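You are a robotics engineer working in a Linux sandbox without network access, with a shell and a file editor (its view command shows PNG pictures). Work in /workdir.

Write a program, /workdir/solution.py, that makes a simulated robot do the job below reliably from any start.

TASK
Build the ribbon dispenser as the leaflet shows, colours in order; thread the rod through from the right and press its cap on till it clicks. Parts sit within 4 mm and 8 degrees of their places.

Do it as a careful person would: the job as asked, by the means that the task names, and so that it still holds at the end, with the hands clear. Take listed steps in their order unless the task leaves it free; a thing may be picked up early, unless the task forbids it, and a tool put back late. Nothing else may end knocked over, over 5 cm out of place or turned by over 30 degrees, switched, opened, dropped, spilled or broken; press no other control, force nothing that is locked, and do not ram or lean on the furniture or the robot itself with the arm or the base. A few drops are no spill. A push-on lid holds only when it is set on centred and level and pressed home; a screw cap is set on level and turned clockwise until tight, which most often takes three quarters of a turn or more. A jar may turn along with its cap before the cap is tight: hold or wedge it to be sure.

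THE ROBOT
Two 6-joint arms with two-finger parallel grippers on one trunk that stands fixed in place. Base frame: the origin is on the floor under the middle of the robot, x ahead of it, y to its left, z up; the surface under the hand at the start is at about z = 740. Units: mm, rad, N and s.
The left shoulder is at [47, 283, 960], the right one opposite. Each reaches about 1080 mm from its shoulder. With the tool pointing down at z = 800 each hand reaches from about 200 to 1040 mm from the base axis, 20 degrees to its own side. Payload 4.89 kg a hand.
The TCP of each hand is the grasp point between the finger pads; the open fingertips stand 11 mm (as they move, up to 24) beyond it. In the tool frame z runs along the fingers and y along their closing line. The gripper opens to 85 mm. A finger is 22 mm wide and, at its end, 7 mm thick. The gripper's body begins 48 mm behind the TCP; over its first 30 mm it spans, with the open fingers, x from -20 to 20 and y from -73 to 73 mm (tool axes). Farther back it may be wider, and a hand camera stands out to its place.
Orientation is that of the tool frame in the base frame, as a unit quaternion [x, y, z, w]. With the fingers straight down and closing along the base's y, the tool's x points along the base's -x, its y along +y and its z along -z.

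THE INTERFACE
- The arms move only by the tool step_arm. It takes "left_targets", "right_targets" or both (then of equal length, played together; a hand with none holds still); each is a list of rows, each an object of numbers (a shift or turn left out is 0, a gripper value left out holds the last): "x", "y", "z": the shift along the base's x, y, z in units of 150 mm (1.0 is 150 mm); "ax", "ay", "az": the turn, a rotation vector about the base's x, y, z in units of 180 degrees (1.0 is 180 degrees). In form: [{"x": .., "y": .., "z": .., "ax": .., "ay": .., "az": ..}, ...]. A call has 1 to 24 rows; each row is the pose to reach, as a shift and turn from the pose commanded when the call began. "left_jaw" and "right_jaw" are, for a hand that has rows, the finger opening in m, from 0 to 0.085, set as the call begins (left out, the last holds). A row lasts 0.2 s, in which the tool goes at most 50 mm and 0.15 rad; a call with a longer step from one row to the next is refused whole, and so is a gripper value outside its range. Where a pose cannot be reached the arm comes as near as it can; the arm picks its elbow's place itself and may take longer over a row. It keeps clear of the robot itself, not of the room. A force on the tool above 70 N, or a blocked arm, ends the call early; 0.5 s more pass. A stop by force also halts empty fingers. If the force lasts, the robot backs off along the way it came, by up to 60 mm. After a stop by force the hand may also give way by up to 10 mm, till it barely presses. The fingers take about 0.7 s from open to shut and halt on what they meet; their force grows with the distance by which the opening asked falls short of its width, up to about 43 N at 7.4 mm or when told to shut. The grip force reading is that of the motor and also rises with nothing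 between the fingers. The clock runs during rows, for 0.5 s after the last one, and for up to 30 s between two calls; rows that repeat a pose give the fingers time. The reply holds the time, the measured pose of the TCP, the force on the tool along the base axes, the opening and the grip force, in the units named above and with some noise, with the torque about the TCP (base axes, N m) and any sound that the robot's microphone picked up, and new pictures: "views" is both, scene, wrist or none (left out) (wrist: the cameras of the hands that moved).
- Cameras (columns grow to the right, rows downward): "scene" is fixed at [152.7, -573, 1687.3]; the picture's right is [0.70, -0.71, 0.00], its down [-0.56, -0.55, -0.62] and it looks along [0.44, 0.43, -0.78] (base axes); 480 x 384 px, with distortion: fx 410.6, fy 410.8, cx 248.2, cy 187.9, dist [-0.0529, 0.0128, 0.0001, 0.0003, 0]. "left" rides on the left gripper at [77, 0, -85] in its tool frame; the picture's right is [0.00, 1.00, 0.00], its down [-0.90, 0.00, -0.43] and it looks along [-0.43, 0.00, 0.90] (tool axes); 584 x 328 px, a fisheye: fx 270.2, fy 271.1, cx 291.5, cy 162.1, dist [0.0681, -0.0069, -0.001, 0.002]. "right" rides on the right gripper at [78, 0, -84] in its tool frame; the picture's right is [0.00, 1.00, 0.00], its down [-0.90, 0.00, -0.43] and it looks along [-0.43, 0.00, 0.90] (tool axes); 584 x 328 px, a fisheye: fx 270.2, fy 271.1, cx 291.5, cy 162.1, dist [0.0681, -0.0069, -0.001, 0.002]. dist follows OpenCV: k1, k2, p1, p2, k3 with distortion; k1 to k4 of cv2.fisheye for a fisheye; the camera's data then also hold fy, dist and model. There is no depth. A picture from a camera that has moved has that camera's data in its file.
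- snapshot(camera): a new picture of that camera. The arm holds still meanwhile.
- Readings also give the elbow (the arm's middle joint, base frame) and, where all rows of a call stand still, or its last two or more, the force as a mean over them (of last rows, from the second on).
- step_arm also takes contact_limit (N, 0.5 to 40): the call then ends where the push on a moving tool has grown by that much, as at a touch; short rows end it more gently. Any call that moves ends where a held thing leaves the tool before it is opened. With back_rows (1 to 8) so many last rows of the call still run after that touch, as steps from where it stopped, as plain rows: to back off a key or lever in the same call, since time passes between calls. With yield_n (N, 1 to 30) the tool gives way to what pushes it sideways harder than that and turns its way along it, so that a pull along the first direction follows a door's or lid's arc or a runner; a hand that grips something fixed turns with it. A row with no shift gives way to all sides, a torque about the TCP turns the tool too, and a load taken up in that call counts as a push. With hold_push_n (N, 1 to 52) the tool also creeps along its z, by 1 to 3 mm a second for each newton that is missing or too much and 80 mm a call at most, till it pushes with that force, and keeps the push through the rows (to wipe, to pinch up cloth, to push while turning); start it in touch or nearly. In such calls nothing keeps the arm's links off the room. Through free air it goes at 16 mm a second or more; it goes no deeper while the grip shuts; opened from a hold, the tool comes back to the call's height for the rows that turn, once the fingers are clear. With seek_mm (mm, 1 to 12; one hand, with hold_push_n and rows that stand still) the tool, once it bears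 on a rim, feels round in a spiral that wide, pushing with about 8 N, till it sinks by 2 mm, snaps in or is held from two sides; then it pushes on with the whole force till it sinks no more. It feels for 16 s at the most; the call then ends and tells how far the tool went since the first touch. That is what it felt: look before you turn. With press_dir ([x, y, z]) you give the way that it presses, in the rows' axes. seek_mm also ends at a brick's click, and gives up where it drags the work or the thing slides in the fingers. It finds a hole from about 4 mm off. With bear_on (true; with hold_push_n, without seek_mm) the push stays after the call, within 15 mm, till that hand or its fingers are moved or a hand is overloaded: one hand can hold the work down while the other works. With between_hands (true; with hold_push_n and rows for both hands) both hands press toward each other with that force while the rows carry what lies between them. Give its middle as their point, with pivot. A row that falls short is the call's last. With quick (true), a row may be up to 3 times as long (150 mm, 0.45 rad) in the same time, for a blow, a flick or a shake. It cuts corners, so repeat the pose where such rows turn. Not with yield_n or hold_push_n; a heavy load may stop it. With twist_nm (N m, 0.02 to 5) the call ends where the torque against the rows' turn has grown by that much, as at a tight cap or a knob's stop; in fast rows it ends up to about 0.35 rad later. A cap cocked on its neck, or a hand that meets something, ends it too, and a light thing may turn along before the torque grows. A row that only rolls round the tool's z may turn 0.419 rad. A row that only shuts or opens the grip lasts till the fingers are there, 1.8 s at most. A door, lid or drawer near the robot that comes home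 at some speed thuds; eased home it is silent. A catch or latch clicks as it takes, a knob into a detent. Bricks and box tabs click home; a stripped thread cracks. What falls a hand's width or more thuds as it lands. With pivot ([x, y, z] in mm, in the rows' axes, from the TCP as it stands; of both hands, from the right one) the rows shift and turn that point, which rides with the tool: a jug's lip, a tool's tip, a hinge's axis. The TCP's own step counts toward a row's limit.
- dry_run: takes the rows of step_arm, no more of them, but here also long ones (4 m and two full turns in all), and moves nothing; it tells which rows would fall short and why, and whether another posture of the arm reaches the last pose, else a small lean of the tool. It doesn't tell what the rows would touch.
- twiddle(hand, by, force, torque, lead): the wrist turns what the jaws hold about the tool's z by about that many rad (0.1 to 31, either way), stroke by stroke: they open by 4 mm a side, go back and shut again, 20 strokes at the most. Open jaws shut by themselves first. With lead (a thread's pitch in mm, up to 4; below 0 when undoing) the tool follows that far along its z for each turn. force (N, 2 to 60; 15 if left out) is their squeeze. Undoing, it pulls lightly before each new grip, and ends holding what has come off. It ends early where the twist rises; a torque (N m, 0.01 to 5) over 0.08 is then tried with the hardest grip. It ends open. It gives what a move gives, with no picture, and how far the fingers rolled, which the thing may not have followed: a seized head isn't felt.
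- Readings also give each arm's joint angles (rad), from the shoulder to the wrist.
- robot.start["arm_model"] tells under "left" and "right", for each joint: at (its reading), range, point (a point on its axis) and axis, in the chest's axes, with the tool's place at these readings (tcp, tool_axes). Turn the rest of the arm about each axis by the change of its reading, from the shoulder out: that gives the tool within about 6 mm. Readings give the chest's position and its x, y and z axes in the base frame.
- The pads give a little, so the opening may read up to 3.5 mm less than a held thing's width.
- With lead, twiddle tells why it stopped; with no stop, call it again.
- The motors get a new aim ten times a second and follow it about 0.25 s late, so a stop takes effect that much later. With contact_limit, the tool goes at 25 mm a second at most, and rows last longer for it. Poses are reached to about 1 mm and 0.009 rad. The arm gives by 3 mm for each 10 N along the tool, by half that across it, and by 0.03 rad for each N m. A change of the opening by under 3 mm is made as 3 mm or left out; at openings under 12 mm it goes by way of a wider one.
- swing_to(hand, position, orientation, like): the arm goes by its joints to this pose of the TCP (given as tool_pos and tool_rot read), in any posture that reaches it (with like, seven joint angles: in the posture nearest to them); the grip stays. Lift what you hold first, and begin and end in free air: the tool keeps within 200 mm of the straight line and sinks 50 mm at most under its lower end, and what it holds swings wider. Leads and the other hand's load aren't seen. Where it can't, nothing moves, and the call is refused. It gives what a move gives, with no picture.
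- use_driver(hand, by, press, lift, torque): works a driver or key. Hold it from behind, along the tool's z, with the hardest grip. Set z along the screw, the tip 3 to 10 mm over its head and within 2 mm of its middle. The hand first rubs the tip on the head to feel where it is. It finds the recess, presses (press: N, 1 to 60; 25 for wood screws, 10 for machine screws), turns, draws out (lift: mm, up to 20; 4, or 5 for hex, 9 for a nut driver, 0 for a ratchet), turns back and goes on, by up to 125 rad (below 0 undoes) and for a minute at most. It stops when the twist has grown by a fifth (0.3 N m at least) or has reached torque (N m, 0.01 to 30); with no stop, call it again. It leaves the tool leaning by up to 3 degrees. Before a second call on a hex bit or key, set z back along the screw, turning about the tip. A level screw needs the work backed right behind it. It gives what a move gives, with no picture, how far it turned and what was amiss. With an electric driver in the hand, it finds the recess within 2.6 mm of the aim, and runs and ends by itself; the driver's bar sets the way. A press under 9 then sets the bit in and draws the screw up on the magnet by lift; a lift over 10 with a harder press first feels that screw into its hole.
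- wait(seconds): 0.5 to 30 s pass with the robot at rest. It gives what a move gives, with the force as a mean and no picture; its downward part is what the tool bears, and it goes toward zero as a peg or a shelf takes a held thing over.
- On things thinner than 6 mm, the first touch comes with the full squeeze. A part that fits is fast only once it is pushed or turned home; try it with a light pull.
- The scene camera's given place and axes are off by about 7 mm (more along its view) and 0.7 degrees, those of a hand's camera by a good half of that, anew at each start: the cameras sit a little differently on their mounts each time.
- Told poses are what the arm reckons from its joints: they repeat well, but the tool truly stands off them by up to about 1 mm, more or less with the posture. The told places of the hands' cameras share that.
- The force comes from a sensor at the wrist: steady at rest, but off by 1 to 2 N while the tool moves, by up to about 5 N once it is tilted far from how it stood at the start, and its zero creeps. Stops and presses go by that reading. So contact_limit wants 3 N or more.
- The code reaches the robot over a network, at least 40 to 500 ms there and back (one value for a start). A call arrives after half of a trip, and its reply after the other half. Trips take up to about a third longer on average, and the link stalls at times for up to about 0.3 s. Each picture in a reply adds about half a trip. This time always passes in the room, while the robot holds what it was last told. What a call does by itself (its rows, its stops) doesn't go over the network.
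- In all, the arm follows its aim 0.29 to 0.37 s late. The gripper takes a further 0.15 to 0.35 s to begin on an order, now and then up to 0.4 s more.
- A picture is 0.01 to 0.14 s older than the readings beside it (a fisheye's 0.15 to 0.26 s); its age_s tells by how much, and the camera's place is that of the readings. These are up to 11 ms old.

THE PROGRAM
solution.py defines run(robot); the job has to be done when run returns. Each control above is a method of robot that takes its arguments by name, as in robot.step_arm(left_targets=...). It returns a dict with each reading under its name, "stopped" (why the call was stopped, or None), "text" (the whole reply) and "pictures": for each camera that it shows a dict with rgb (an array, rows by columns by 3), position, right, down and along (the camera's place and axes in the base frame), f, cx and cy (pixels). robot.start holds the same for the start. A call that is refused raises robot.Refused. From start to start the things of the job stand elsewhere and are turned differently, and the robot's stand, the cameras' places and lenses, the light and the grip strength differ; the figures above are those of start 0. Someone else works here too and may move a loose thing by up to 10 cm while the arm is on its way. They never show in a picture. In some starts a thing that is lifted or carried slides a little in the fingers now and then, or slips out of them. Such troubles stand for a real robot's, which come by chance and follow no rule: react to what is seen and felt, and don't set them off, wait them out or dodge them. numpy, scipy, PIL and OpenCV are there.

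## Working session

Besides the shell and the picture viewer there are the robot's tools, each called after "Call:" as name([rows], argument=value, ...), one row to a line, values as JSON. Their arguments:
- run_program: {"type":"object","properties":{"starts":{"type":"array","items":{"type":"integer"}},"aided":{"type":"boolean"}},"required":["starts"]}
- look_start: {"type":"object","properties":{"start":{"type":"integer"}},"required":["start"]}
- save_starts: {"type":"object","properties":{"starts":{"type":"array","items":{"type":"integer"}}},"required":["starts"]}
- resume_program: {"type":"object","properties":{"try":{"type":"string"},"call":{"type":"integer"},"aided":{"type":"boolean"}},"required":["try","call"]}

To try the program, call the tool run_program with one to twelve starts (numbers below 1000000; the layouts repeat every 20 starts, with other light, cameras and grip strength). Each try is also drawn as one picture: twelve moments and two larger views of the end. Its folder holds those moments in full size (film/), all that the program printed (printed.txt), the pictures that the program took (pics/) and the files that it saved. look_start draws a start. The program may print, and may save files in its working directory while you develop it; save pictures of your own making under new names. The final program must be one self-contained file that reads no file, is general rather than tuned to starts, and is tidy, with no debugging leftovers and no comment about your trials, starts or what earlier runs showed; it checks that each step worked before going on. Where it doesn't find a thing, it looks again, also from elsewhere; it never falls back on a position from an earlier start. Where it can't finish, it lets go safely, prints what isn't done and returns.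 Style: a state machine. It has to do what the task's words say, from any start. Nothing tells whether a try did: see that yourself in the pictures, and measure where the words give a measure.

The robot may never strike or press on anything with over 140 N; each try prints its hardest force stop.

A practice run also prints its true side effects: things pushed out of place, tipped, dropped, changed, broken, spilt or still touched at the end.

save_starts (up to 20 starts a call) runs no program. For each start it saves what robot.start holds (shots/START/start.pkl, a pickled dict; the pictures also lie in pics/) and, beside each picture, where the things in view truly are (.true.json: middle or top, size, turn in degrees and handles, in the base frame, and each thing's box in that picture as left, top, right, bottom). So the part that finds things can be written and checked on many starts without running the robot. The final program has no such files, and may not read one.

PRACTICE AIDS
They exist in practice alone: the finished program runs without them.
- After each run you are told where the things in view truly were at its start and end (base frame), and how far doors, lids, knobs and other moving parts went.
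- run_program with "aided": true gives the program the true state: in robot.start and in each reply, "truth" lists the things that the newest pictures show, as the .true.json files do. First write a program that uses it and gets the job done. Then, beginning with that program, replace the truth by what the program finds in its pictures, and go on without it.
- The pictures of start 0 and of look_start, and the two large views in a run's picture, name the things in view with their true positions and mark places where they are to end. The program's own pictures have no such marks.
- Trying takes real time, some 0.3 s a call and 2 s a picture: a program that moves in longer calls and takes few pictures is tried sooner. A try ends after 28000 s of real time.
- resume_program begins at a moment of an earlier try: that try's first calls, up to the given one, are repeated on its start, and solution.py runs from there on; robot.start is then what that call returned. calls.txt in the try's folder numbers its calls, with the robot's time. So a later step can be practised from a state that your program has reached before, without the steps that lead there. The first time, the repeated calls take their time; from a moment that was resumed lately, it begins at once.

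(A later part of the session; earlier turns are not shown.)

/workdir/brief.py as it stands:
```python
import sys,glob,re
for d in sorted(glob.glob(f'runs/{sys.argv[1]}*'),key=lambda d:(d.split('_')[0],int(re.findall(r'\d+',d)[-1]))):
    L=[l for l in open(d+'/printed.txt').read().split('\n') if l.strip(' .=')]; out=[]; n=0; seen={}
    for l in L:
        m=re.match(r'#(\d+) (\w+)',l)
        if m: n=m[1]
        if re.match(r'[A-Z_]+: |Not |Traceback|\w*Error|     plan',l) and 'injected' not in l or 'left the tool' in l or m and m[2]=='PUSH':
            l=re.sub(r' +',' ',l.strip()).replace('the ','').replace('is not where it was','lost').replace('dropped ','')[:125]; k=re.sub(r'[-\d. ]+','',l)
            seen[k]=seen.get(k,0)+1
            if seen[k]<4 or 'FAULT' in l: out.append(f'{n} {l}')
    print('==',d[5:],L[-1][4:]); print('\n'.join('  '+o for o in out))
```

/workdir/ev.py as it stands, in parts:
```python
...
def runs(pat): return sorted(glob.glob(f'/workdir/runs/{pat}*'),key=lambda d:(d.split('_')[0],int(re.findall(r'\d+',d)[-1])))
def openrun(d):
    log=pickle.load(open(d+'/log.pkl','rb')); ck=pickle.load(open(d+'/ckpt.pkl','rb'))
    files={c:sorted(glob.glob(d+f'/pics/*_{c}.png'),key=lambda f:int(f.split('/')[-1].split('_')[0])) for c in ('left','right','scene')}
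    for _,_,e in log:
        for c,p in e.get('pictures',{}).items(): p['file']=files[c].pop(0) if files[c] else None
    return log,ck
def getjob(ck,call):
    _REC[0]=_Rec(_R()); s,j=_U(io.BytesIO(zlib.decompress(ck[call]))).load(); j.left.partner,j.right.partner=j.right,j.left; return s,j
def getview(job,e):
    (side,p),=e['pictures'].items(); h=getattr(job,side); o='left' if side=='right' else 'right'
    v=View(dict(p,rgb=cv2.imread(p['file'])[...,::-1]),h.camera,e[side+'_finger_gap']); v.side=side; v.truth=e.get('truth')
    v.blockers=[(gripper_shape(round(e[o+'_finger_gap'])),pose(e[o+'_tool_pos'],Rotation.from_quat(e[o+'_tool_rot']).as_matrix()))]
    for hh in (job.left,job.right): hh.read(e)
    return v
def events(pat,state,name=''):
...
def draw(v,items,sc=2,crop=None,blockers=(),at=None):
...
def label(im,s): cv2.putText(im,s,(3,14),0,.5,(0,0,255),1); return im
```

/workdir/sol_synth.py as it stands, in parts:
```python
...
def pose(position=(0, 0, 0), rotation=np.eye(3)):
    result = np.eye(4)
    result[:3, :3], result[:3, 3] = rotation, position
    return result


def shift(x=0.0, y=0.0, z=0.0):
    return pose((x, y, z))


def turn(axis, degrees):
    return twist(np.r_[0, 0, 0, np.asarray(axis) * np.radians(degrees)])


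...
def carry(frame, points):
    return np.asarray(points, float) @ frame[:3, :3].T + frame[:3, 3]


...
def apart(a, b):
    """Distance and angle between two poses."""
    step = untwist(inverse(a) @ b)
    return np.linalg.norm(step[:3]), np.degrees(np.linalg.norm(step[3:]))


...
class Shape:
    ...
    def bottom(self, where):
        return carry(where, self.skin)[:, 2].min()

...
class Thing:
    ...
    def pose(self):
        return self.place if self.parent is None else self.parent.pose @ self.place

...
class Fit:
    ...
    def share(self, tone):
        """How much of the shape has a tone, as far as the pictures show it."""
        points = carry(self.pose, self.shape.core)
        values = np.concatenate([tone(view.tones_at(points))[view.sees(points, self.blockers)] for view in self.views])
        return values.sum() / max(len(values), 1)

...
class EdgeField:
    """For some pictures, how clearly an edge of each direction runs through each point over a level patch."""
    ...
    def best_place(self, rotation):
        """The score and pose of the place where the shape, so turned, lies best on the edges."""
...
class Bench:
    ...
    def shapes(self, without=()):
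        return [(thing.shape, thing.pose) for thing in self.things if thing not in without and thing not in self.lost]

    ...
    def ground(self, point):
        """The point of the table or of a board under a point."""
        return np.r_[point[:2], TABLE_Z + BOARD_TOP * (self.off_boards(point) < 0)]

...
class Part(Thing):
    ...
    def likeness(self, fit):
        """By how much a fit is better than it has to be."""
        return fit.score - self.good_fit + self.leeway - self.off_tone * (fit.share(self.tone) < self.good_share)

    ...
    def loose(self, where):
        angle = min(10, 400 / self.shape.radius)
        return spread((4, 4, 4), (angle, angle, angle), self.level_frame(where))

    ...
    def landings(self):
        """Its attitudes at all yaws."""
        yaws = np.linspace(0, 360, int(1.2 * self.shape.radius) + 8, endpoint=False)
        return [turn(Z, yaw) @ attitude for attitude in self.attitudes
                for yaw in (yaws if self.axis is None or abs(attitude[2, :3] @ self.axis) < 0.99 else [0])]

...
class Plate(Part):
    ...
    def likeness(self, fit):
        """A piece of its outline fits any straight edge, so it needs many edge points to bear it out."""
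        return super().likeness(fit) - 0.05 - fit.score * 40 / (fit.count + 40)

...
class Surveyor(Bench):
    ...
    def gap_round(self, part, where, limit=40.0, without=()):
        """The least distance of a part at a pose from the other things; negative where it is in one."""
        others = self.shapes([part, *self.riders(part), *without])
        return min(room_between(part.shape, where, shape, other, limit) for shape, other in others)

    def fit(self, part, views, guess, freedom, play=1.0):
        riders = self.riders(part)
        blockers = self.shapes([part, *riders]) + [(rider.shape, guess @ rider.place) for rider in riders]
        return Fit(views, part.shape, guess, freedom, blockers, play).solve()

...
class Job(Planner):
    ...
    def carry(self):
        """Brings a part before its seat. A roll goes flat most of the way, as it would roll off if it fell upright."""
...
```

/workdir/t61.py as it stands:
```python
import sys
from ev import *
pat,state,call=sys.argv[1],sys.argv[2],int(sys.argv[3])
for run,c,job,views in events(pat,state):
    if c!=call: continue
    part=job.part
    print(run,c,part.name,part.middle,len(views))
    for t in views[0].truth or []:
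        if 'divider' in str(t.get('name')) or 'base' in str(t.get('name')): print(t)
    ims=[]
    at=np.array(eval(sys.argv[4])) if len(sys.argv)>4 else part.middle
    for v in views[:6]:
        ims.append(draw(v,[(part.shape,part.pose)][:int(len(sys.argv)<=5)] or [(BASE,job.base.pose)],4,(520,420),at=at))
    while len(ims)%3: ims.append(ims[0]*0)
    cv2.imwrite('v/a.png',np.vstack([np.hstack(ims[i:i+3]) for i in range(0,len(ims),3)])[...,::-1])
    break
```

View /workdir/v/b.png

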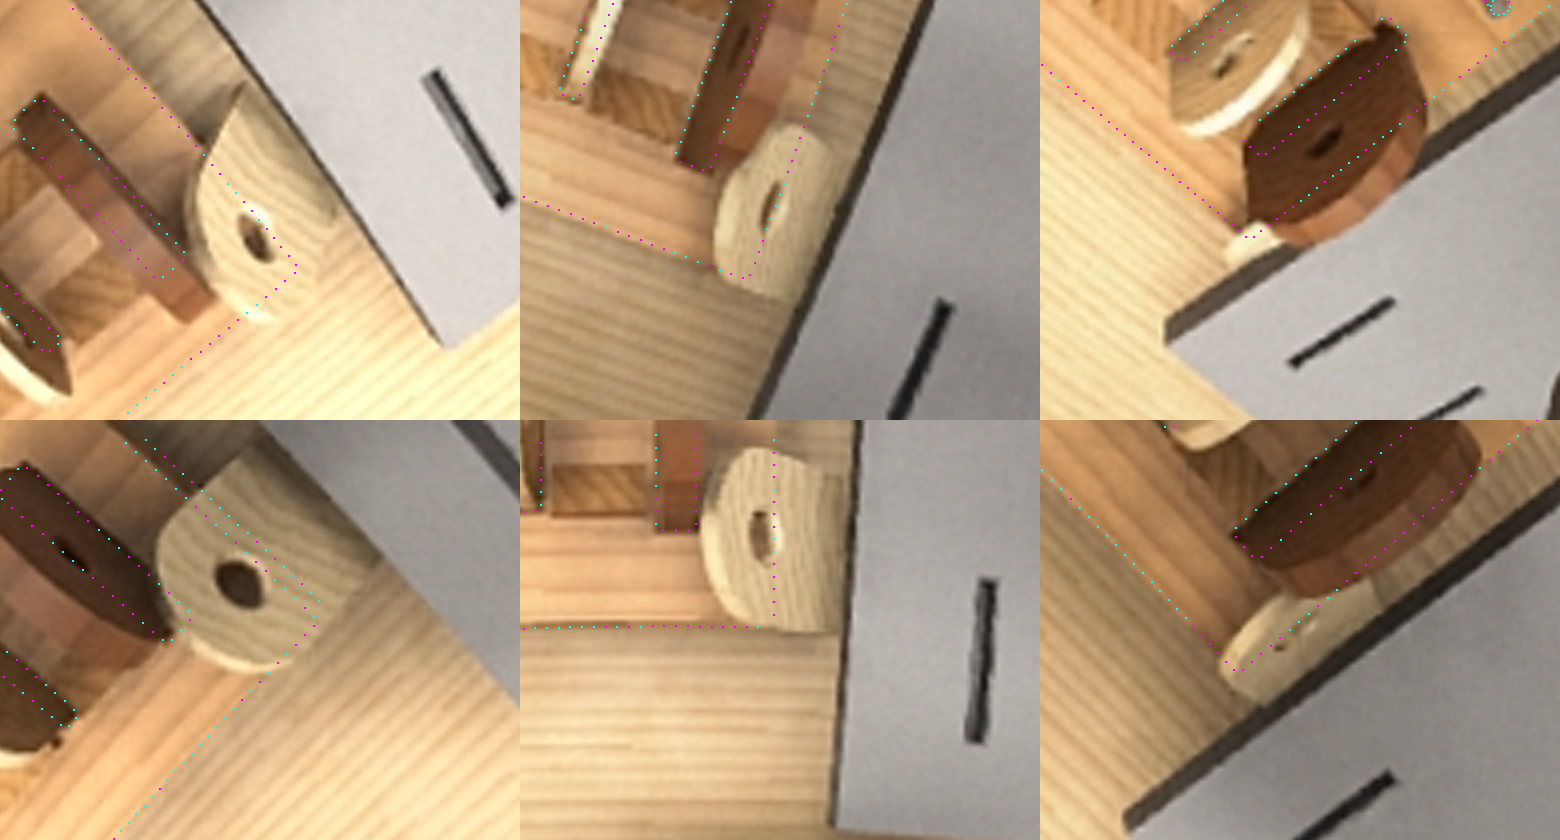

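```bash
cd /workdir; cat src/d_*.py; cat t51.py
```

```text
# ====================================================================== finding things by colour, seen from above

NEUTRAL = (-0.16, -0.28)


def around(point, reach):
    return point[0] - reach, point[0] + reach, point[1] - reach, point[1] + reach


def hue_distance(tones, hue):
    return np.hypot(tones[..., 1] - hue[0], tones[..., 2] - hue[1])


def neutral(tones):
    return ramp(hue_distance(tones, NEUTRAL), 0.19, 0.11)


def gray(tones):
    return neutral(tones) * ramp(tones[..., 0], -0.9, -0.6)


def white(tones):
    return neutral(tones) * ramp(tones[..., 0], -0.08, 0.17)


def wood(tones):
    return ramp(hue_distance(tones, (0.01, 0.02)), 0.17, 0.10) * ramp(tones[..., 0], -0.9, -0.6)


def plywood(tones):
    """In a strong light it burns out to white."""
    return np.maximum(wood(tones), 0.6 * neutral(tones) * ramp(tones[..., 0], -0.05, 0.03))


def beech(tones):
    warmth = 0.08 * tones[..., 1] + 0.12 * tones[..., 2]
    return ramp(warmth, 0.005, 0.016) * ramp(hue_distance(tones, (0.08, 0.12)), 0.4, 0.25)


def dark(tones):
    return ramp(tones[..., 0], -0.1, -0.7)


def groove(tones):
    shade = np.ascontiguousarray(tones[..., 0] - 0.5 * tones[..., 2])
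    return ramp(cv2.morphologyEx(shade, cv2.MORPH_BLACKHAT, np.ones((7, 7), np.uint8)), 0.05, 0.3)


def walnut(tones):
    return ramp(tones[..., 1] - 0.5 * tones[..., 2], 0.0, 0.08) * ramp(tones[..., 0], -0.15, -0.45) \
        * ramp(tones[..., 1], 0.6, 0.45)


def cherry(tones):
    return ramp(tones[..., 1], 0.25, 0.45) * ramp(tones[..., 2], 0.0, -0.12)


COLOURS = {
    "green": lambda tones: ramp(tones[..., 1], -0.28, -0.42) * ramp(tones[..., 0], -0.3, -0.6),
    "red": lambda tones: ramp(tones[..., 1], 0.35, 0.55),
    "yellow": lambda tones: ramp(tones[..., 2], 0.3, 0.55) * ramp(tones[..., 1], 0.35, 0.2),
    "purple": lambda tones: ramp(tones[..., 2], -0.45, -0.65),
}


def white_ribbon(tones):
    """Every roll has white labels, so any colour speaks against it."""
    coloured = np.max([tone(tones) for tone in COLOURS.values()], axis=0)
    return neutral(tones) * ramp(tones[..., 0], -0.45, -0.15) - 2.5 * coloured


RIBBONS = {"white": white_ribbon, **COLOURS}


def patch(half_x, half_y, x=0.0, y=0.0):
    return lambda u, v: (abs(u - x) <= half_x) & (abs(v - y) <= half_y)


def ring(inner, outer):
    return lambda u, v: (np.hypot(u, v) >= inner) & (np.hypot(u, v) <= outer)


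def less(area, hole):
    return lambda u, v: area(u, v) & ~hole(u, v)


def slots(u, v):
    return np.any([patch(3.5, 21, x, SLOT_Y)(u, v) for x in (-END_X, END_X) + DIVIDER_XS], axis=0)


class Stencil:
    """How a thing looks from above: areas with the tones that they should, or should not, have."""

    def __init__(self, radius, cell, heights, parts):
        self.radius, self.cell, self.heights, self.parts = radius, cell, heights, parts


BOARD_STENCIL = Stencil(195, 5, [14], [(1, gray, less(patch(115, 130), patch(85, 100))),
                                       (-1, gray, less(patch(135, 150), patch(118, 133)))])
LEAFLET_STENCIL = Stencil(250, 5, [4], [(1, wood, patch(205, 10, y=-14)), (-1, wood, patch(205, 12, y=14)),
                                        (1, neutral, patch(205, 7, y=9)),
                                        (-0.3, neutral, less(patch(240, 8, y=8), patch(215, 30)))])
BASE_STENCIL = Stencil(140, 2.5, [BASE_TOP], [(0.5, beech, less(patch(104, 54), patch(88, 34))),
                                              (-0.5, beech, less(patch(119, 69), patch(107, 57))),
                                              (1, groove, slots), (-1, groove, less(patch(100, 21, y=SLOT_Y), slots))])
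GUIDE_STENCIL = Stencil(120, 2.5, [12, 26], [(1, walnut, patch(97, 7)),
                                             (-0.7, dark, less(patch(112, 26), patch(104, 17)))])
CAP_STENCILS = [Stencil(30, 2, [top + 17], [(1, cherry, ring(0, 9)), (-1, cherry, ring(22, 29))])
                for top in (0, BOARD_TOP)]


def roll_stencil(tone):
    """A white label in a band of ribbon. A white band counts for little, as the boards are pale too."""
    band, label, surround = (0.25, 1.0, -0.7) if tone is white_ribbon else (0.6, 0.6, -0.5)
    return Stencil(46, 2, [25, 32, 39], [(band, tone, ring(22.5, 26.5)), (label, white, ring(8, 17)),
                                         (-0.3, white, ring(0, 4)), (surround, white, ring(37, 45))])


class Overhead:
    """Pictures laid onto a level plane, leaving out what known things cover."""

    def __init__(self, views, area, height, cell, covers=()):
        self.xs, self.ys = np.arange(area[0], area[1], cell), np.arange(area[2], area[3], cell)
        self.x, self.y = np.meshgrid(self.xs, self.ys)
        points = np.dstack([self.x, self.y, np.full(self.x.shape, TABLE_Z + height)])
        self.tones, self.weights = [], []
        for view in views:
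            free = view.free.copy()
            for shape, where in covers:
                for solid in shape.solids:
                    local = carry(inverse(view.pose) @ where, solid.skin)
                    local = local[local[:, 2] > 0.2 * np.linalg.norm(local, axis=1)]
                    if len(local) > 2:
                        cv2.fillConvexPoly(free, cv2.convexHull(view.pixels(local).astype(np.int32)), 0)
            pixels = view.project(points)
            steepness = unit(view.pose[:3, 3] - points)[..., 2]
            self.tones.append(view.sample(view.tones, pixels))
            self.weights.append(view.sample(free, pixels) * np.clip(steepness, 0, 1) ** 4)
        self.total = np.sum(self.weights, axis=0)
        self.seen = (self.total > 0.02).astype(np.float32)

    def layer(self, tone):
        summed = sum(tone(tones) * weights for tones, weights in zip(self.tones, self.weights))
        return (self.seen * summed / np.maximum(self.total, 1e-6)).astype(np.float32)


def find(views, stencil, area, yaws=(0,), covers=()):
    """The best place for a stencil in an area (x0, x1, y0, y1): its score, and a pose at the height that fits."""
    rim = stencil.radius
    reach = np.arange(-(rim // stencil.cell), rim // stencil.cell + 1) * stencil.cell
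    x, y = np.meshgrid(reach, reach)
    best = (-np.inf, None)
    for height in stencil.heights:
        plan = Overhead(views, np.add(area, [-rim, rim, -rim, rim]), height, stencil.cell, covers)
        inside = (plan.x >= area[0]) & (plan.x <= area[1]) & (plan.y >= area[2]) & (plan.y <= area[3])
        size = [fft.next_fast_len(length, real=True) for length in plan.x.shape]
        layers = {tone: fft.rfft2(plan.layer(tone), size) for _, tone, _ in stencil.parts}
        for yaw in yaws:
            cos, sin = np.cos(np.radians(yaw)), np.sin(np.radians(yaw))
            spectrum = 0
            for weight, tone, region in stencil.parts:
                kernel = region(x * cos + y * sin, y * cos - x * sin).astype(np.float32)
                spectrum = spectrum + layers[tone] * fft.rfft2(kernel * (weight / kernel.sum()), size).conj()
            score = np.roll(fft.irfft2(spectrum, size), len(reach) // 2, (0, 1))[:len(plan.ys), :len(plan.xs)]
            score[~inside] = -9
            at = np.unravel_index(score.argmax(), score.shape)
            if score[at] > best[0]:
                best = (float(score[at]), flat(plan.x[at], plan.y[at], TABLE_Z + height, yaw))
    return best


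def front_edge(views, covers):
    """The table's near edge, as the slope and offset of x over y."""
    plan = Overhead(views, (300, 720, -450, 350), 0, 4, covers)
    change = np.cumsum((3 * plan.layer(wood) - 1) * plan.seen, axis=1)
    edge = plan.xs[change.argmin(1)]
    slope = np.median((edge[100:] - edge[:100]) / (plan.ys[100:] - plan.ys[:100]))
    return slope, np.median(edge - slope * plan.ys)


# ====================================================================== finding things by their edges, however they lie

class EdgeField:
    """For some pictures, how clearly an edge of each direction runs through each point over a level patch."""

    CELL, LAYER, DIRECTIONS, LIFTS = 2.5, 5.0, 8, 8

    def __init__(self, views, centre, reach, shape, covers):
        self.views, self.shape, self.centre = views, shape, centre
        self.rim = int(shape.radius / self.CELL) + 2
        self.span = 2 * int(reach / self.CELL)
        area = around(centre, (self.rim + self.span // 2) * self.CELL)
        heights = np.arange(self.LIFTS + min(2 * shape.radius, 70) // self.LAYER + 1) * self.LAYER
        plans = (Overhead(views, area, height, self.CELL / 2, covers) for height in heights + centre[2] - TABLE_Z)
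        layers = [[self.oriented(*seen) for seen in zip(plan.tones, plan.weights)] for plan in plans]
        self.field = np.ascontiguousarray(np.transpose(layers, (1, 2, 0, 3, 4)))

    def oriented(self, tones, weights):
        """Edges by the direction across them. An even grain does not count."""
        down, right = np.gradient(tones * np.float32([1, 2, 2]), axis=(0, 1))
        doubled = np.dstack([(right ** 2 - down ** 2).sum(2), 2 * (right * down).sum(2)])
        doubled *= ((weights > 0.04) / (np.linalg.norm(doubled, axis=2) + 0.025 ** 2))[..., None]
        doubled = (cv2.GaussianBlur(doubled, (0, 0), 1.2) - cv2.GaussianBlur(doubled, (0, 0), 7))[::2, ::2]
        angles = 2 * np.pi * np.arange(self.DIRECTIONS) / self.DIRECTIONS
        return np.int16([100 * doubled @ [np.cos(angle), np.sin(angle)] for angle in angles])

    def best_place(self, rotation):
        """The score and pose of the place where the shape, so turned, lies best on the edges."""
        where = self.shape.standing(rotation, self.centre)
        total, count = np.zeros((self.LIFTS, self.span, self.span), np.int16), 0
        for view, field in zip(self.views, self.field):
            eye = view.pose[:3, 3]
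            chosen = self.shape.shown(carry(inverse(where), eye))
            chosen = chosen[::1 + len(chosen) // 60]
            points, tangents = carry(where, self.shape.points[chosen]), self.shape.tangents[chosen] @ rotation[:3, :3].T
            sight = eye - points
            along = tangents - sight * tangents[:, 2:] / sight[:, 2:]
            directions = np.rint(np.arctan2(along[:, 0], -along[:, 1]) / np.pi * self.DIRECTIONS).astype(int)
            cells = np.rint((points - self.centre) / [self.CELL, self.CELL, self.LAYER]).astype(int)
            for direction, (x, y, z) in zip(directions % self.DIRECTIONS, cells + [self.rim, self.rim, 0]):
                total += field[direction, z:z + self.LIFTS, y:y + self.span, x:x + self.span]
            count += len(chosen)
        z, y, x = np.unravel_index(total.argmax(), total.shape)
        found = shift((x - self.span // 2) * self.CELL, (y - self.span // 2) * self.CELL, z * self.LAYER) @ where
        return total[z, y, x] / (count + 20), found

    def poses(self, rotations):
        """The best place for each of some rotations, the likeliest first."""
        return [where for _, where in sorted(map(self.best_place, rotations), key=lambda place: -place[0])]


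"""All recorded SEARCH events: replay the places in order with the current code; report first acceptance vs truth."""
from ev import *
import sys,time,os
_settle=Surveyor.settle; LAST=[None]
def settle(self,part,fit): LAST[0]='sc %.2f n%d/%d share %.2f gap %.1f low %.1f'%(fit.score,fit.count,len(part.shape.points),fit.share(part.tone),self.gap_round(part,fit.pose),part.shape.bottom(fit.pose)-740); return _settle(self,part,fit)
Surveyor.settle=settle
for pat in sys.argv[1:]:
    only=None
    if ':' in pat: pat,only=pat.split(':')
    for run,c,job,views in events(pat,'SEARCH'):
        if only and c!=int(only) or not job.lost or len(views)>12 and not only or os.environ.get("P") and not isinstance(job.lost[0],Plate): continue
        part=job.lost[0]; name=ns['_NAMES'][id(part.shape)]
        if part.tone is wood: part.tone=plywood
        def err(m):
            ts=[t for v in views for t in v.truth if t['name']==name]
            if not ts: return 'no truth'
            t=min(ts,key=lambda t:np.linalg.norm(m-t['centre'])); return '%.1f tilt %d'%(np.linalg.norm(m-t['centre']),t['tilt'])
        LAST[0]='niche'; hints=[]; t0=time.time()
        for k in range(0,len(views)-1,3):
            V=views[k:k+3]; job.look_round=lambda *a: V
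            v=V[0]; d=carry(v.pose@turn(X,13),Z)-v.pose[:3,3]; cen=job.ground(part.middle if k==0 else v.pose[:3,3]+d*(745-v.pose[2,3])/d[2])
            try: job.find_part(part,cen,290,160); print(run[4:],c,part.name,'place',k//3,'of',len(views)//3,'err',err(part.middle),'up',part.pose[2,:3].round(2),LAST[0],'%.0fs'%(time.time()-t0),flush=True); break
            except Lost as e: hints+=e.hints
        else:
            h=sorted(hints,key=lambda f:-part.likeness(f))[:3]; print(run[4:],c,part.name,'MISS',[('%.2f'%part.likeness(f),f.count,err(carry(f.pose,part.shape.middle))) for f in h],flush=True)
```

```bash
cd /workdir; cat src/c_*.py
```

```text
# ====================================================================== pictures

class Camera:
    """A hand's camera: how it truly sits on its mount, and the hue that the table has in it."""

    def __init__(self):
        self.mount = EYE
        self.table_hue = None


class View:
    """One fisheye picture, with the poses of its camera and of the tool that carries it."""

    def __init__(self, picture, camera, gap):
        self.camera, self.gap = camera, gap
        self.slack = EYE  # how far the arm stood off its told pose, as far as a fit has shown it
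        self.blockers = []  # what stood in the way only while this picture was taken
        axes = Rotation.from_matrix(np.c_[picture["right"], picture["down"], picture["along"]]).as_matrix()
        self.told = pose(picture["position"], axes)
        self.tool = self.told @ inverse(CAMERA_IN_TOOL)  # for the fingers in the picture only
        self.focal = np.array([picture["f"], picture["fy"]])
        self.centre = np.array([picture["cx"], picture["cy"]])
        self.lens = np.r_[np.array(picture["dist"])[::-1], 1.0]
        self.rgb = np.asarray(picture["rgb"], np.float32)
        self.size = np.array(self.rgb.shape[1::-1])
        self.free = self.free_pixels()
        self.tones = self.tones_against_table()

    @property
    def pose(self):
        return self.told @ self.camera.mount @ self.slack

    def pixels(self, local):
        """Where points given in the camera's frame appear."""
        radius = np.hypot(local[..., 0], local[..., 1]) + 1e-12
        angle = np.arctan2(radius, local[..., 2])
        scale = angle * np.polyval(self.lens, angle ** 2) / radius
        return local[..., :2] * scale[..., None] * self.focal + self.centre

    def project(self, points):
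        return self.pixels(carry(inverse(self.pose), points))

    def sample(self, image, pixels, how=cv2.INTER_LINEAR):
        pixels = pixels.astype(np.float32)
        return cv2.remap(image, pixels[..., 0], pixels[..., 1], how)

    def shows(self, pixels):
        return self.sample(self.free, pixels.reshape(-1, 1, 2)).reshape(pixels.shape[:-1]) > 0.99

    def sees(self, points, blockers):
        """Which points are in the picture and behind none of some shapes."""
        seen = self.shows(self.project(points)) if len(points) else np.zeros(0, bool)
        for shape, where in blockers + self.blockers:
            back = inverse(where)
            seen[seen] = ~shape.hides(carry(back, points[seen]), carry(back, self.pose[:3, 3]), 0.8)
        return seen

    def tones_at(self, points):
        return self.sample(self.tones, self.project(points)[:, None])[:, 0]

    def free_pixels(self):
        """The part of the picture that neither the lens's rim nor the fingers cover."""
        columns, rows = np.meshgrid(np.arange(self.size[0]), np.arange(self.size[1]))
        free = (np.hypot(columns - self.centre[0], rows - self.centre[1]) < 1.08 * self.focal[0]).astype(np.uint8)
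        to_camera = inverse(self.pose) @ self.tool
        for solid in gripper_shape(round(self.gap), False).solids[3:]:
            hull = cv2.convexHull(self.pixels(carry(to_camera, solid.corners)).astype(np.int32))
            cv2.fillConvexPoly(free, hull, 0)
        margin = 5 if self.camera.mount is not EYE else 21
        free = cv2.erode(free, np.ones((margin, margin), np.uint8))
        free[:3], free[-3:], free[:, :3], free[:, -3:] = 0, 0, 0, 0
        return free.astype(np.float32)

    def tones_against_table(self):
        """Log brightness, log red/green and log green/blue, all zero for the table's wood."""
        red, green, blue = np.moveaxis(np.log(cv2.GaussianBlur(self.rgb, (0, 0), 0.7) + 8), -1, 0)
        tones = np.dstack([(red + green + blue) / 3, red - green, green - blue])
        clipped = self.rgb[..., 0] >= 248
        if self.camera.table_hue is None:
            values = tones[(self.free > 0) & ~clipped & (self.rgb[..., 0] > 110)]
            warm = values[values[:, 2] > np.percentile(values[:, 2], 88) - 0.1]
            self.camera.table_hue = np.median(warm[:, 1:], axis=0)
        tones[..., 1:] -= self.camera.table_hue
        burnt = clipped & (tones[..., 2] > -0.16)
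        tones[burnt, 1:] = np.maximum(tones[burnt, 1:], 0)
        values = tones[self.free > 0]
        table = values[np.linalg.norm(values[:, 1:], axis=1) < 0.06]
        tones[..., 0] -= np.median(table[:, 0]) if len(table) > 2000 else np.percentile(values[:, 0], 75)
        return tones


# ====================================================================== fitting shapes to edges

MOUNT_SPREAD = np.r_[3.0, 3.0, 6.0, np.radians([0.4, 0.4, 0.4])]
ARM_SPREAD = np.r_[0.5, 0.5, 0.5, np.radians([0.08, 0.08, 0.08])]


class Edges:
    """The edge points of a thing that one view should show, and the picture's steps across them."""

    STRIDE = 0.5

    def __init__(self, view, shape, where, blockers, width):
        self.view, masked = view, shape is not FINGERTIPS
        self.faint = 0.035 if masked else 0.3  # the size of a step that counts half
        chosen = shape.shown(carry(inverse(where), view.pose[:3, 3]))
        if masked:
            chosen = chosen[view.sees(carry(where, shape.points[chosen]), blockers)]
        self.points, tangents = shape.points[chosen], shape.tangents[chosen]
        self.count = len(self.points)
        if self.count:
            self.pixels = view.project(carry(where, self.points))
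            along = unit(view.project(carry(where, self.points + 0.3 * tangents)) - self.pixels)
            self.normals = along[:, ::-1] * [1, -1]
            self.offsets = np.arange(-2 * width - 6, 2 * width + 7) * self.STRIDE
            self.steps = self.steps_across(along, masked)

    def steps_across(self, along, masked):
        """The size of the colour step at each offset, with hue counting more than brightness."""
        lines = self.pixels[:, None] + self.offsets[:, None] * self.normals[:, None]
        colour = np.mean([self.view.sample(self.view.rgb, lines + k * along[:, None], cv2.INTER_CUBIC)
                          for k in (-1.4, 0, 1.4)], axis=0)
        slope = gaussian_filter1d(colour, 1.6, axis=1, order=1) / self.STRIDE
        level = gaussian_filter1d(colour, 8.0, axis=1) + 25
        change = slope / level
        brightness = change.mean(2)
        hue = np.linalg.norm(change - brightness[..., None], axis=2)
        return np.hypot(brightness, 2.0 * hue) * (self.view.sample(self.view.free, lines) if masked else 1)

    def motion(self, where):
        """Pixels across the edges per shift and turn of the thing (its frame), and per those of the camera."""
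        to_camera = inverse(self.view.pose) @ where
        local = carry(to_camera, self.points)
        gradient = np.stack([((self.view.pixels(local + 0.05 * axis) - self.pixels) * self.normals).sum(1) / 0.05
                             for axis in np.eye(3)], axis=1)
        own = gradient @ to_camera[:3, :3]
        return np.c_[own, np.cross(self.points, own)], -np.c_[gradient, np.cross(local, gradient)]

    def ridges(self):
        """The steps that are stronger than their neighbours, rated from 0 to 1."""
        steps = self.steps
        peaks = np.zeros_like(steps)
        peaks[:, 1:-1] = (steps[:, 1:-1] > steps[:, :-2]) & (steps[:, 1:-1] >= steps[:, 2:])
        return peaks * steps ** 2 / (steps ** 2 + self.faint ** 2)

    def nearest(self, width):
        """For each point the offset of the step that most likely is its edge, and that step's rating."""
        ridges = self.ridges() * (abs(self.offsets) <= width)
        best = (ridges * np.exp(-0.5 * (self.offsets / (0.7 * width)) ** 2)).argmax(1).clip(1, len(self.offsets) - 2)
        rows = np.arange(self.count)
        before, at, after = (self.steps[rows, best + k] for k in (-1, 0, 1))
        fraction = np.clip(0.5 * (before - after) / (before - 2 * at + after - 1e-9), -1, 1)
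        return self.offsets[best] + self.STRIDE * fraction, ridges[rows, best]


def spread(shifts, turns, frame=EYE):
    """A matrix whose columns are the one-sigma shifts and turns of a thing, along the axes of a frame in it."""
    axes, origin = frame[:3, :3], frame[:3, 3]
    columns = [np.r_[axis, 0, 0, 0] * size for axis, size in zip(axes.T, shifts)]
    columns += [np.r_[np.cross(origin, axis), axis] * np.radians(size) for axis, size in zip(axes.T, turns)]
    return np.array([column for column in columns if column.any()]).T


class Fit:
    """The pose at which a shape's edges best lie on those of some pictures."""

    def __init__(self, views, shape, guess, freedom, blockers=(), play=1.0):
        self.views, self.shape, self.blockers = [copy(view) for view in views], shape, list(blockers)
        self.pose, self.freedom = guess, freedom
        self.moved = np.zeros(freedom.shape[1])
        self.play = ARM_SPREAD * play * (len(views) > 1)
        self.slacks = {view: np.zeros(6) for view in self.views}
        self.score, self.count = 0.0, 0

    @property
    def merit(self):
        """The score, lessened where few edges bear it out."""
        return self.score * self.count / (self.count + 15)

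    def share(self, tone):
        """How much of the shape has a tone, as far as the pictures show it."""
        points = carry(self.pose, self.shape.core)
        values = np.concatenate([tone(view.tones_at(points))[view.sees(points, self.blockers)] for view in self.views])
        return values.sum() / max(len(values), 1)

    def edges(self, width):
        found = [Edges(view, self.shape, self.pose, self.blockers, width) for view in self.views]
        return [edges for edges in found if edges.count]

    def step(self, amounts):
        self.pose = self.pose @ twist(self.freedom @ amounts)
        self.moved += amounts

    def search(self, reach=1.0):
        """Random search, from blurred steps to sharp ones, over the poses that the freedom allows."""
        found = self.edges(24)
        if not found:
            return self
        rates = np.concatenate([edges.motion(self.pose)[0] for edges in found]) @ self.freedom / Edges.STRIDE
        ridges = np.concatenate([edges.ridges() for edges in found]).astype(np.float32)
        every = max(1, len(rates) // 300)
        rates, ridges = rates[::every], ridges[::every]
        rows, length = np.arange(len(rates)), ridges.shape[1]
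        random = np.random.default_rng(0)
        scale = np.sqrt((rates ** 2).mean(0)) + 1e-6
        trials = random.normal(size=(3000, len(scale))) * reach
        for blur in (5.0, 3.5, 2.5, 1.8, 1.4):
            soft = np.max([np.roll(ridges, k, 1) * np.exp(-0.5 * (k / blur) ** 2) for k in range(-10, 11)], axis=0)
            soft = soft - 0.7 * soft.mean(1, keepdims=True)
            soft[:, [0, -1]] = 0
            at = np.rint(trials @ rates.T + length // 2).astype(int).clip(0, length - 1)
            merit = soft[rows, at].mean(1) - 0.004 * ((trials + self.moved) ** 2).sum(1)
            best = trials[np.argsort(-merit)[:40]]
            jitter = random.normal(size=(1200, len(scale))) * np.minimum(0.5 * blur / scale, 0.5 * reach)
            trials = np.r_[best, np.tile(best, (30, 1)) + jitter]
        self.step(best[0])
        return self

    def refine(self, widths=(4, 3, 2, 2), camera=None):
        """Robust least squares on the nearest steps. Given a camera, the fingertips count and its mount is found."""
        for width in widths:
            found = self.edges(width)
            if not found:
                self.score, self.count = 0.0, 0
                return self
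            own = len(self.moved)
            known = np.r_[self.moved, untwist(camera.mount) / MOUNT_SPREAD if camera else np.zeros(6),
                          np.ravel([self.slacks[edges.view] for edges in found])]
            blocks = []
            for index, edges in enumerate(found):
                of_thing, of_camera = edges.motion(self.pose)
                rates = np.zeros((edges.count, len(known)))
                rates[:, :own] = of_thing @ self.freedom
                rates[:, own:own + 6] = of_camera * MOUNT_SPREAD * bool(camera)
                rates[:, own + 6 * index + 6:own + 6 * index + 12] = of_camera * self.play
                blocks.append((rates, *edges.nearest(width)))
                if camera:
                    tips = Edges(edges.view, FINGERTIPS, edges.view.tool, [], width)
                    rates = np.zeros((tips.count, len(known)))
                    rates[:, own:own + 6] = tips.motion(edges.view.tool)[1] * MOUNT_SPREAD
                    blocks.append((rates, *tips.nearest(width)))
            rates, offsets, ratings = (np.concatenate(part) for part in zip(*blocks))
            amounts = np.zeros(len(known))
            for softness in np.linspace(width / 2, width / 5, 6):
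                weights = 2.0 * ratings / (1 + ((offsets - rates @ amounts) / softness) ** 2)
                stiffness = rates.T @ (rates * weights[:, None]) + np.eye(len(known))
                amounts = np.linalg.solve(stiffness, rates.T @ (weights * offsets) - known)
            self.step(amounts[:own])
            if camera:
                camera.mount = camera.mount @ twist(amounts[own:own + 6] * MOUNT_SPREAD)
            else:
                for edges, more in zip(found, amounts[own + 6:].reshape(-1, 6)):
                    self.slacks[edges.view] += more
                    edges.view.slack = edges.view.slack @ twist(more * self.play)
            self.score = float(np.mean(ratings * np.exp(-0.5 * ((offsets - rates @ amounts) / 0.8) ** 2)))
            self.count = len(offsets)
        return self

    def solve(self):
        return self.search().search().search(0.4).refine()
```

```bash
cd /workdir; cat > t62.py <<'E'
import sys,time
from ev import *
for run,c,job,views in events('028_start71','SEARCH'):
    if c!=158: continue
    part=job.lost[0]
    mid=np.array([723,131,765.])
    R=turn(Z,-90)@turn(Y,37)
    for sgn in (1,-1):
        R=turn(Z,-90)@turn(Y,37*sgn); g=shift(*mid)@R@shift(*-part.shape.middle)
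        for V in (views[:3],views[3:]):
            f=job.fit(part,V,g,part.loose(g))
            print(sgn,'%.2f'%f.score,f.count,len(part.shape.points),'like %.2f'%part.likeness(f),'share %.2f'%f.share(part.tone),carry(f.pose,part.shape.middle),f.pose[:3,2],'gap %.1f'%job.gap_round(part,f.pose), part.shape.bottom(f.pose))
        if sgn==1: best=f
    ims=[draw(v,[(part.shape,best.pose)],4,(520,420),blockers=job.shapes([part])) for v in best.views]
    cv2.imwrite('v/a.png',np.hstack(ims)[...,::-1])
    for V,cen in ((views[:3],job.ground(part.middle)),(views[3:],np.array([790,100,740.]))):
      for covers in (job.shapes([part,*job.boards,job.base]),[]):
        t=time.time();F=EdgeField(V,np.r_[cen[:2],740],160,part.shape,covers)
        L=part.landings(); S=sorted(map(F.best_place,L),key=lambda p:-p[0])
        print(len(L),time.time()-t,[(i,round(s,1),int(np.linalg.norm(carry(w,part.shape.middle)-mid)),int(min(apart(w@sy,best.pose)[1] for sy in part.symmetries))) for i,(s,w) in enumerate(S) if i<5 or np.linalg.norm(carry(w,part.shape.middle)-mid)<15][:15])
        print('true rot',F.best_place(pose(rotation=best.pose[:3,:3])))
    break
E
python t62.py
```

```text
1 0.65 222 226 like 0.00 share 0.95 [723.29 130.9  764.63] [ 0.   -0.61  0.79] gap -1.3 740.29991875302
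1 0.70 258 226 like 0.05 share 0.93 [723.13 130.76 764.88] [-0.   -0.61  0.79] gap -1.1 740.3729379742787
-1 0.44 190 226 like -0.19 share 0.88 [723.53 125.31 761.97] [-0.02  0.43  0.9 ] gap -9.9 734.1236855185836
-1 0.50 222 226 like -0.13 share 0.88 [722.99 119.88 762.53] [0.02 0.59 0.81] gap -10.2 737.1964750220316
1150 15.770195007324219 [(0, np.float64(28.5), 109, 115), (1, np.float64(27.2), 144, 115), (2, np.float64(26.1), 107, 121), (3, np.float64(25.7), 112, 109), (4, np.float64(25.3), 143, 114), (485, np.float64(12.7), 10, 122), (649, np.float64(11.6), 10, 125), (709, np.float64(11.1), 11, 127), (840, np.float64(10.3), 8, 43), (898, np.float64(10.1), 7, 34), (1058, np.float64(8.7), 10, 144), (1062, np.float64(8.7), 10, 132), (1082, np.float64(8.4), 14, 126)]
true rot (np.float64(20.748427672955973), array([[  0.01,   1.  ,  -0.  , 724.69],
       [ -0.79,   0.01,  -0.61, 148.83],
       [ -0.61,   0.01,   0.79, 741.39],
       [  0.  ,   0.  ,   0.  ,   1.  ]]))
1150 15.390111923217773 [(0, np.float64(28.5), 109, 115), (1, np.float64(27.2), 144, 115), (2, np.float64(25.9), 107, 121), (3, np.float64(25.6), 112, 109), (4, np.float64(25.2), 143, 114), (428, np.float64(13.9), 11, 79), (487, np.float64(13.4), 7, 122), (566, np.float64(12.8), 10, 125), (605, np.float64(12.6), 13, 138), (712, np.float64(12.1), 11, 127), (725, np.float64(12.0), 7, 157), (779, np.float64(11.7), 12, 132), (1011, np.float64(10.1), 10, 120)]
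true rot (np.float64(18.77358490566038), array([[  0.01,   1.  ,  -0.  , 724.69],
       [ -0.79,   0.01,  -0.61, 148.83],
       [ -0.61,   0.01,   0.79, 741.39],
       [  0.  ,   0.  ,   0.  ,   1.  ]]))
1150 16.964500188827515 [(0, np.float64(23.6), 60, 101), (1, np.float64(22.9), 206, 91), (2, np.float64(22.6), 215, 101), (3, np.float64(21.6), 58, 107), (4, np.float64(21.6), 218, 47), (14, np.float64(20.0), 11, 19), (19, np.float64(19.2), 7, 24), (22, np.float64(18.7), 11, 16), (34, np.float64(17.5), 10, 92), (47, np.float64(16.8), 9, 100), (57, np.float64(16.3), 5, 19), (74, np.float64(15.6), 5, 16), (82, np.float64(15.3), 7, 42), (89, np.float64(15.1), 11, 162), (100, np.float64(14.8), 5, 17)]
true rot (np.float64(29.19496855345912), array([[  0.01,   1.  ,  -0.  , 722.59],
       [ -0.79,   0.01,  -0.61, 147.92],
       [ -0.61,   0.01,   0.79, 746.39],
       [  0.  ,   0.  ,   0.  ,   1.  ]]))
1150 15.487186193466187 [(0, np.float64(27.8), 229, 127), (1, np.float64(27.3), 224, 132), (2, np.float64(25.7), 218, 140), (3, np.float64(24.3), 223, 94), (4, np.float64(24.1), 225, 96), (30, np.float64(20.7), 11, 19), (32, np.float64(20.6), 7, 24), (39, np.float64(20.1), 11, 16), (90, np.float64(18.3), 5, 19), (98, np.float64(18.2), 10, 92), (140, np.float64(17.2), 10, 100), (155, np.float64(17.0), 6, 16), (181, np.float64(16.7), 11, 162), (222, np.float64(16.2), 7, 42), (287, np.float64(15.6), 9, 93)]
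true rot (np.float64(29.87421383647799), array([[  0.01,   1.  ,  -0.  , 722.59],
       [ -0.79,   0.01,  -0.61, 147.92],
       [ -0.61,   0.01,   0.79, 741.39],
       [  0.  ,   0.  ,   0.  ,   1.  ]]))
```

View /workdir/v/a.png

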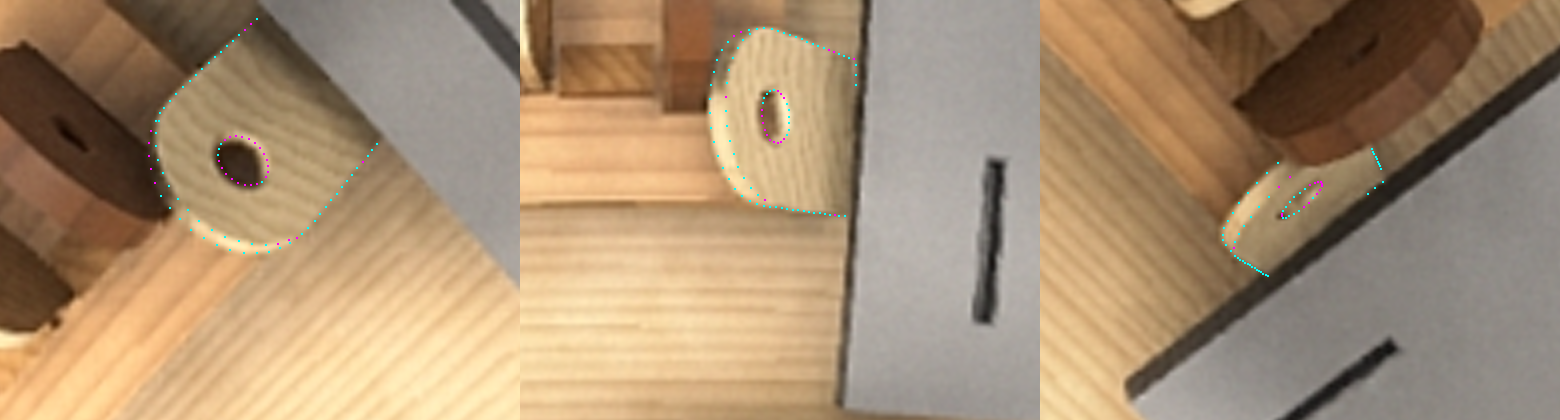

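```bash
cd /workdir; for b in 016 019 020 021 025 027 028; do python brief.py $b | grep -E '^==|left tool' | awk '/^==/{r=$2} /left tool/{print r, $1, $2,$5,$6,$7}' | while read r c rest; do echo "$r $c $(grep "^#$c " runs/$r/printed.txt | head -1) $rest | $(grep -c 'is built' runs/$r/printed.txt)"; done; done
```

```text
016_start6 110 #110 CARRY divider #112 row 5 (left | 0
016_start12 50 #50 CARRY end plate #51 row 7 (left | 0
019_start7 34 #34 MOVE_BASE base #36 row 12 (left | 0
019_start7 300 #300 CARRY yellow roll #301 row 7 (right | 0
019_start23 149 #149 CARRY divider #151 row 7 (left | 1
019_start23 270 #270 CARRY red roll #271 row 14 (right | 1
019_start23 422 #422 LIFT cap #424 row 1 (left | 1
020_start24 36 #36 MOVE_BASE base #38 row 10 (left | 0
020_start24 38 #38 RECOVER base #39 row 2 (left | 0
020_start24 120 #120 LINE_UP divider #121 row 8 (left | 0
020_start24 120 #120 LINE_UP divider LINE_UP: did not get | 0
020_start28 280 #280 CARRY purple roll #283 row 6 (right | 1
020_start31 57 #57 CARRY end plate #58 row 8 (left | 0
020_start31 269 #269 LOWER divider #278 row 3 (left | 0
021_start43 79 #79 CARRY end plate #80 row 8 (left | 0
021_start44 90 #90 CARRY divider #91 row 1 (left | 1
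021_start45 289 #289 CARRY yellow roll #292 row 5 (right | 1
025_start47 116 #116 LINE_UP divider #117 row 1 (left | 0
025_start49 150 #150 CARRY divider #152 row 8 (left | 1
025_start50 71 #71 LIFT end plate #82 row 2 (left | 1
025_start53 73 #73 CARRY end plate #74 row 1 (left | 1
025_start57 91 #91 LIFT divider #93 row 2 (left | 1
025_start57 107 #107 LIFT divider #109 row 2 (left | 1
025_start57 150 #150 CARRY divider #152 row 9 (left | 1
025_start58 113 #113 CARRY divider #114 row 1 (left | 0
025_start58 391 #391 CARRY yellow roll #393 row 20 (right | 0
025_start58 444 #444 CARRY purple roll #445 row 5 (right | 0
027_start61 226 #226 RECOVER white roll #229 row 3 (right | 1
027_start61 226 #226 RECOVER white roll RECOVER: did not get | 1
027_start62 125 #125 LINE_UP divider #126 row 15 (left | 1
027_start62 126 #126 RECOVER divider #127 row 1 (left | 1
027_start62 201 #201 LIFT divider #203 row 2 (left | 1
027_start62 403 #403 CARRY yellow roll #405 row 20 (right | 1
027_start64 120 #120 CARRY divider #122 row 10 (left | 1
027_start64 241 #241 CARRY green roll #242 row 1 (right | 1
027_start69 129 #129 LIFT divider #131 row 2 (left | 1
027_start69 197 #197 LIFT divider #199 row 2 (left | 1
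028_start71 154 #154 CARRY divider #156 row 7 (left | 0
028_start74 163 #163 CARRY divider #165 row 4 (left | 1
028_start78 177 #177 SET_DOWN divider #178 row 12 (left | 0
028_start79 112 #112 CARRY divider #114 row 11 (left | 0
028_start79 307 #307 LOWER divider #310 row 2 (left | 0
```

```bash
cd /workdir; grep -E '^#' runs/028_start79/printed.txt | sed -n '25,60p' | tr '\n' ';'; python t61.py 028_start79 SEARCH 116 '[712,72,785]' x
```

```text
#93 CARRY divider;#95 LINE_UP divider;#100 LOWER divider;#101 RELEASE divider;#103 VERIFY divider;#105 LOCATE divider;#105 TAKE divider;#110 LIFT divider;#112 CARRY divider;#114 RECOVER divider;#116 SEARCH divider;#128 LOCATE divider;#134 RECOVER divider;#136 SEARCH divider;#154 LOCATE divider;#160 TAKE divider;#166 LIFT divider;#168 CARRY divider;#170 LINE_UP divider;#175 LOWER divider;#178 RECOVER divider;#180 CARRY divider;#181 LINE_UP divider;#186 LOWER divider;#189 RECOVER divider;#191 CARRY divider;#192 LINE_UP divider;#197 LOWER divider;#200 RECOVER divider;#202 RETHINK divider;#202 CARRY divider;#203 LINE_UP divider;#208 LOWER divider;#211 RECOVER divider;#213 CARRY divider;#214 LINE_UP divider;028_start79 116 divider [685.7   86.25 848.26] 6
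{'name': 'dispenser base', 'centre': [708.0, 56.0, 758.0], 'size': [210.0, 110.0, 36.0], 'yaw': -90.0, 'tilt': 0, 'foot_top_z': [740.0, 776.0]}
{'name': 'plywood divider', 'centre': [707.0, 368.0, 773.0], 'size': [4.0, 40.0, 58.0], 'yaw': -94.0, 'tilt': 0, 'foot_top_z': [744.0, 802.0]}
{'name': 'plywood divider', 'centre': [703.0, 314.0, 773.0], 'size': [4.0, 40.0, 58.0], 'yaw': -94.0, 'tilt': 0, 'foot_top_z': [744.0, 802.0]}
{'name': 'plywood divider', 'centre': [582.0, 127.0, 760.0], 'size': [4.0, 40.0, 58.0], 'yaw': -97.0, 'tilt': 90, 'foot_top_z': [740.0, 780.0]}
{'name': 'plywood divider', 'centre': [716.0, 103.0, 781.0], 'size': [4.0, 40.0, 58.0], 'yaw': -90.0, 'tilt': 0, 'foot_top_z': [752.0, 810.0]}
{'name': 'divider board', 'centre': [616.0, 294.0, 747.0], 'size': [230.0, 260.0, 14.0], 'yaw': -94.0, 'tilt': 0, 'foot_top_z': [740.0, 754.0]}
```

```bash
cd /workdir; sed -n '/^#154/,/^#189/p' runs/028_start79/printed.txt | cut -c1-170 | grep -v '^     f' ; sed -n '/^#160/,/^#189/p' runs/028_start79/printed.txt | cut -c1-170 | grep '^     f'; cat > t63.py <<'E'
import sys
from ev import *
pat=sys.argv[1]; calls=[int(c) for c in sys.argv[2].split(',')]
d=runs(pat)[0]; log,ck=openrun(d)
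keys=sorted(ck); ims=[]
for c in calls:
    nxt=keys[keys.index(c)+1] if c in keys else c
    _,job=getjob(ck,c); _,job2=getjob(ck,nxt)
    part=job2.part
    for i in range(c+1,nxt+1):
        if log[i][2].get('pictures'):
            v=getview(job2,log[i][2])
            ims.append(label(draw(v,[(part.shape,part.pose)],4,(520,420)),str(i)))
while len(ims)%3: ims.append(ims[0]*0)
cv2.imwrite('v/a.png',np.vstack([np.hstack(ims[i:i+3]) for i in range(0,len(ims),3)])[...,::-1])
E
python t63.py 028_start79 154,170,181
```

```text
#154 LOCATE divider
#160 TAKE divider
     plan: hold 6 left merit 6 up [0.   1.   0.01] spot None
#166 LIFT divider
#168 CARRY divider
#170 LINE_UP divider
#175 LOWER divider
   #176 stopped in row 10 (left hand): the arm was blocked (forearm on something outside); the commanded pose is now the measured one []
LOWER: the divider does not go in
#178 RECOVER divider
#180 CARRY divider
#181 LINE_UP divider
#186 LOWER divider
   #187 stopped in row 11 (left hand): the arm was blocked (forearm on something outside); the commanded pose is now the measured one []
LOWER: the divider does not go in
#189 RECOVER divider
     f456 #163 divider v4 sc 0.78 n336 d[-0.0, 0.3, 0.2] r[0.2, -0.0, -0.1] err [-0.4, -0.2, 0.6] tilt 90 dyaw 0.1
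     f457 #173 base v2 sc 0.74 n448 d[0.3, -0.5, 0.0] r[0.0, 0.0, 0.1] err [-0.5, -0.5, 0.0] tilt 0 dyaw -0.3
     f458 #173 divider v2 sc 0.75 n101 d[0.3, 0.8, 1.0] r[-0.5, -0.0, -0.0] err [-0.1, -0.6, 0.3] tilt 1 dyaw 0.3
     f459 #173 divider v2 sc 0.76 n102 d[0.3, 0.7, 0.9] r[-0.6, -0.1, 0.1] err [-0.1, -0.5, 0.3] tilt 1 dyaw 0.5
     feel short 30.7 F [-0.2 -0.4 -0.7] 
     feel short 40.2 F [-0.3 -0.5 -0.3] 
     f460 #184 base v2 sc 0.73 n417 d[0.0, -0.1, 0.0] r[0.0, 0.0, 0.1] err [-0.5, -0.6, 0.0] tilt 0 dyaw -0.2
     f461 #184 divider v2 sc 0.76 n100 d[-0.5, -0.3, -0.1] r[-0.0, -0.0, -0.0] err [-0.5, -0.2, 0.2] tilt 0 dyaw 0.4
     f462 #184 divider v2 sc 0.76 n100 d[-0.5, -0.3, -0.1] r[-0.0, -0.1, -0.0] err [-0.5, -0.2, 0.2] tilt 0 dyaw 0.4
     feel short 29.5 F [ 0.  -0.5 -0.6] 
     feel short 38.7 F [-0.7 -0.6 -0.5] 
```

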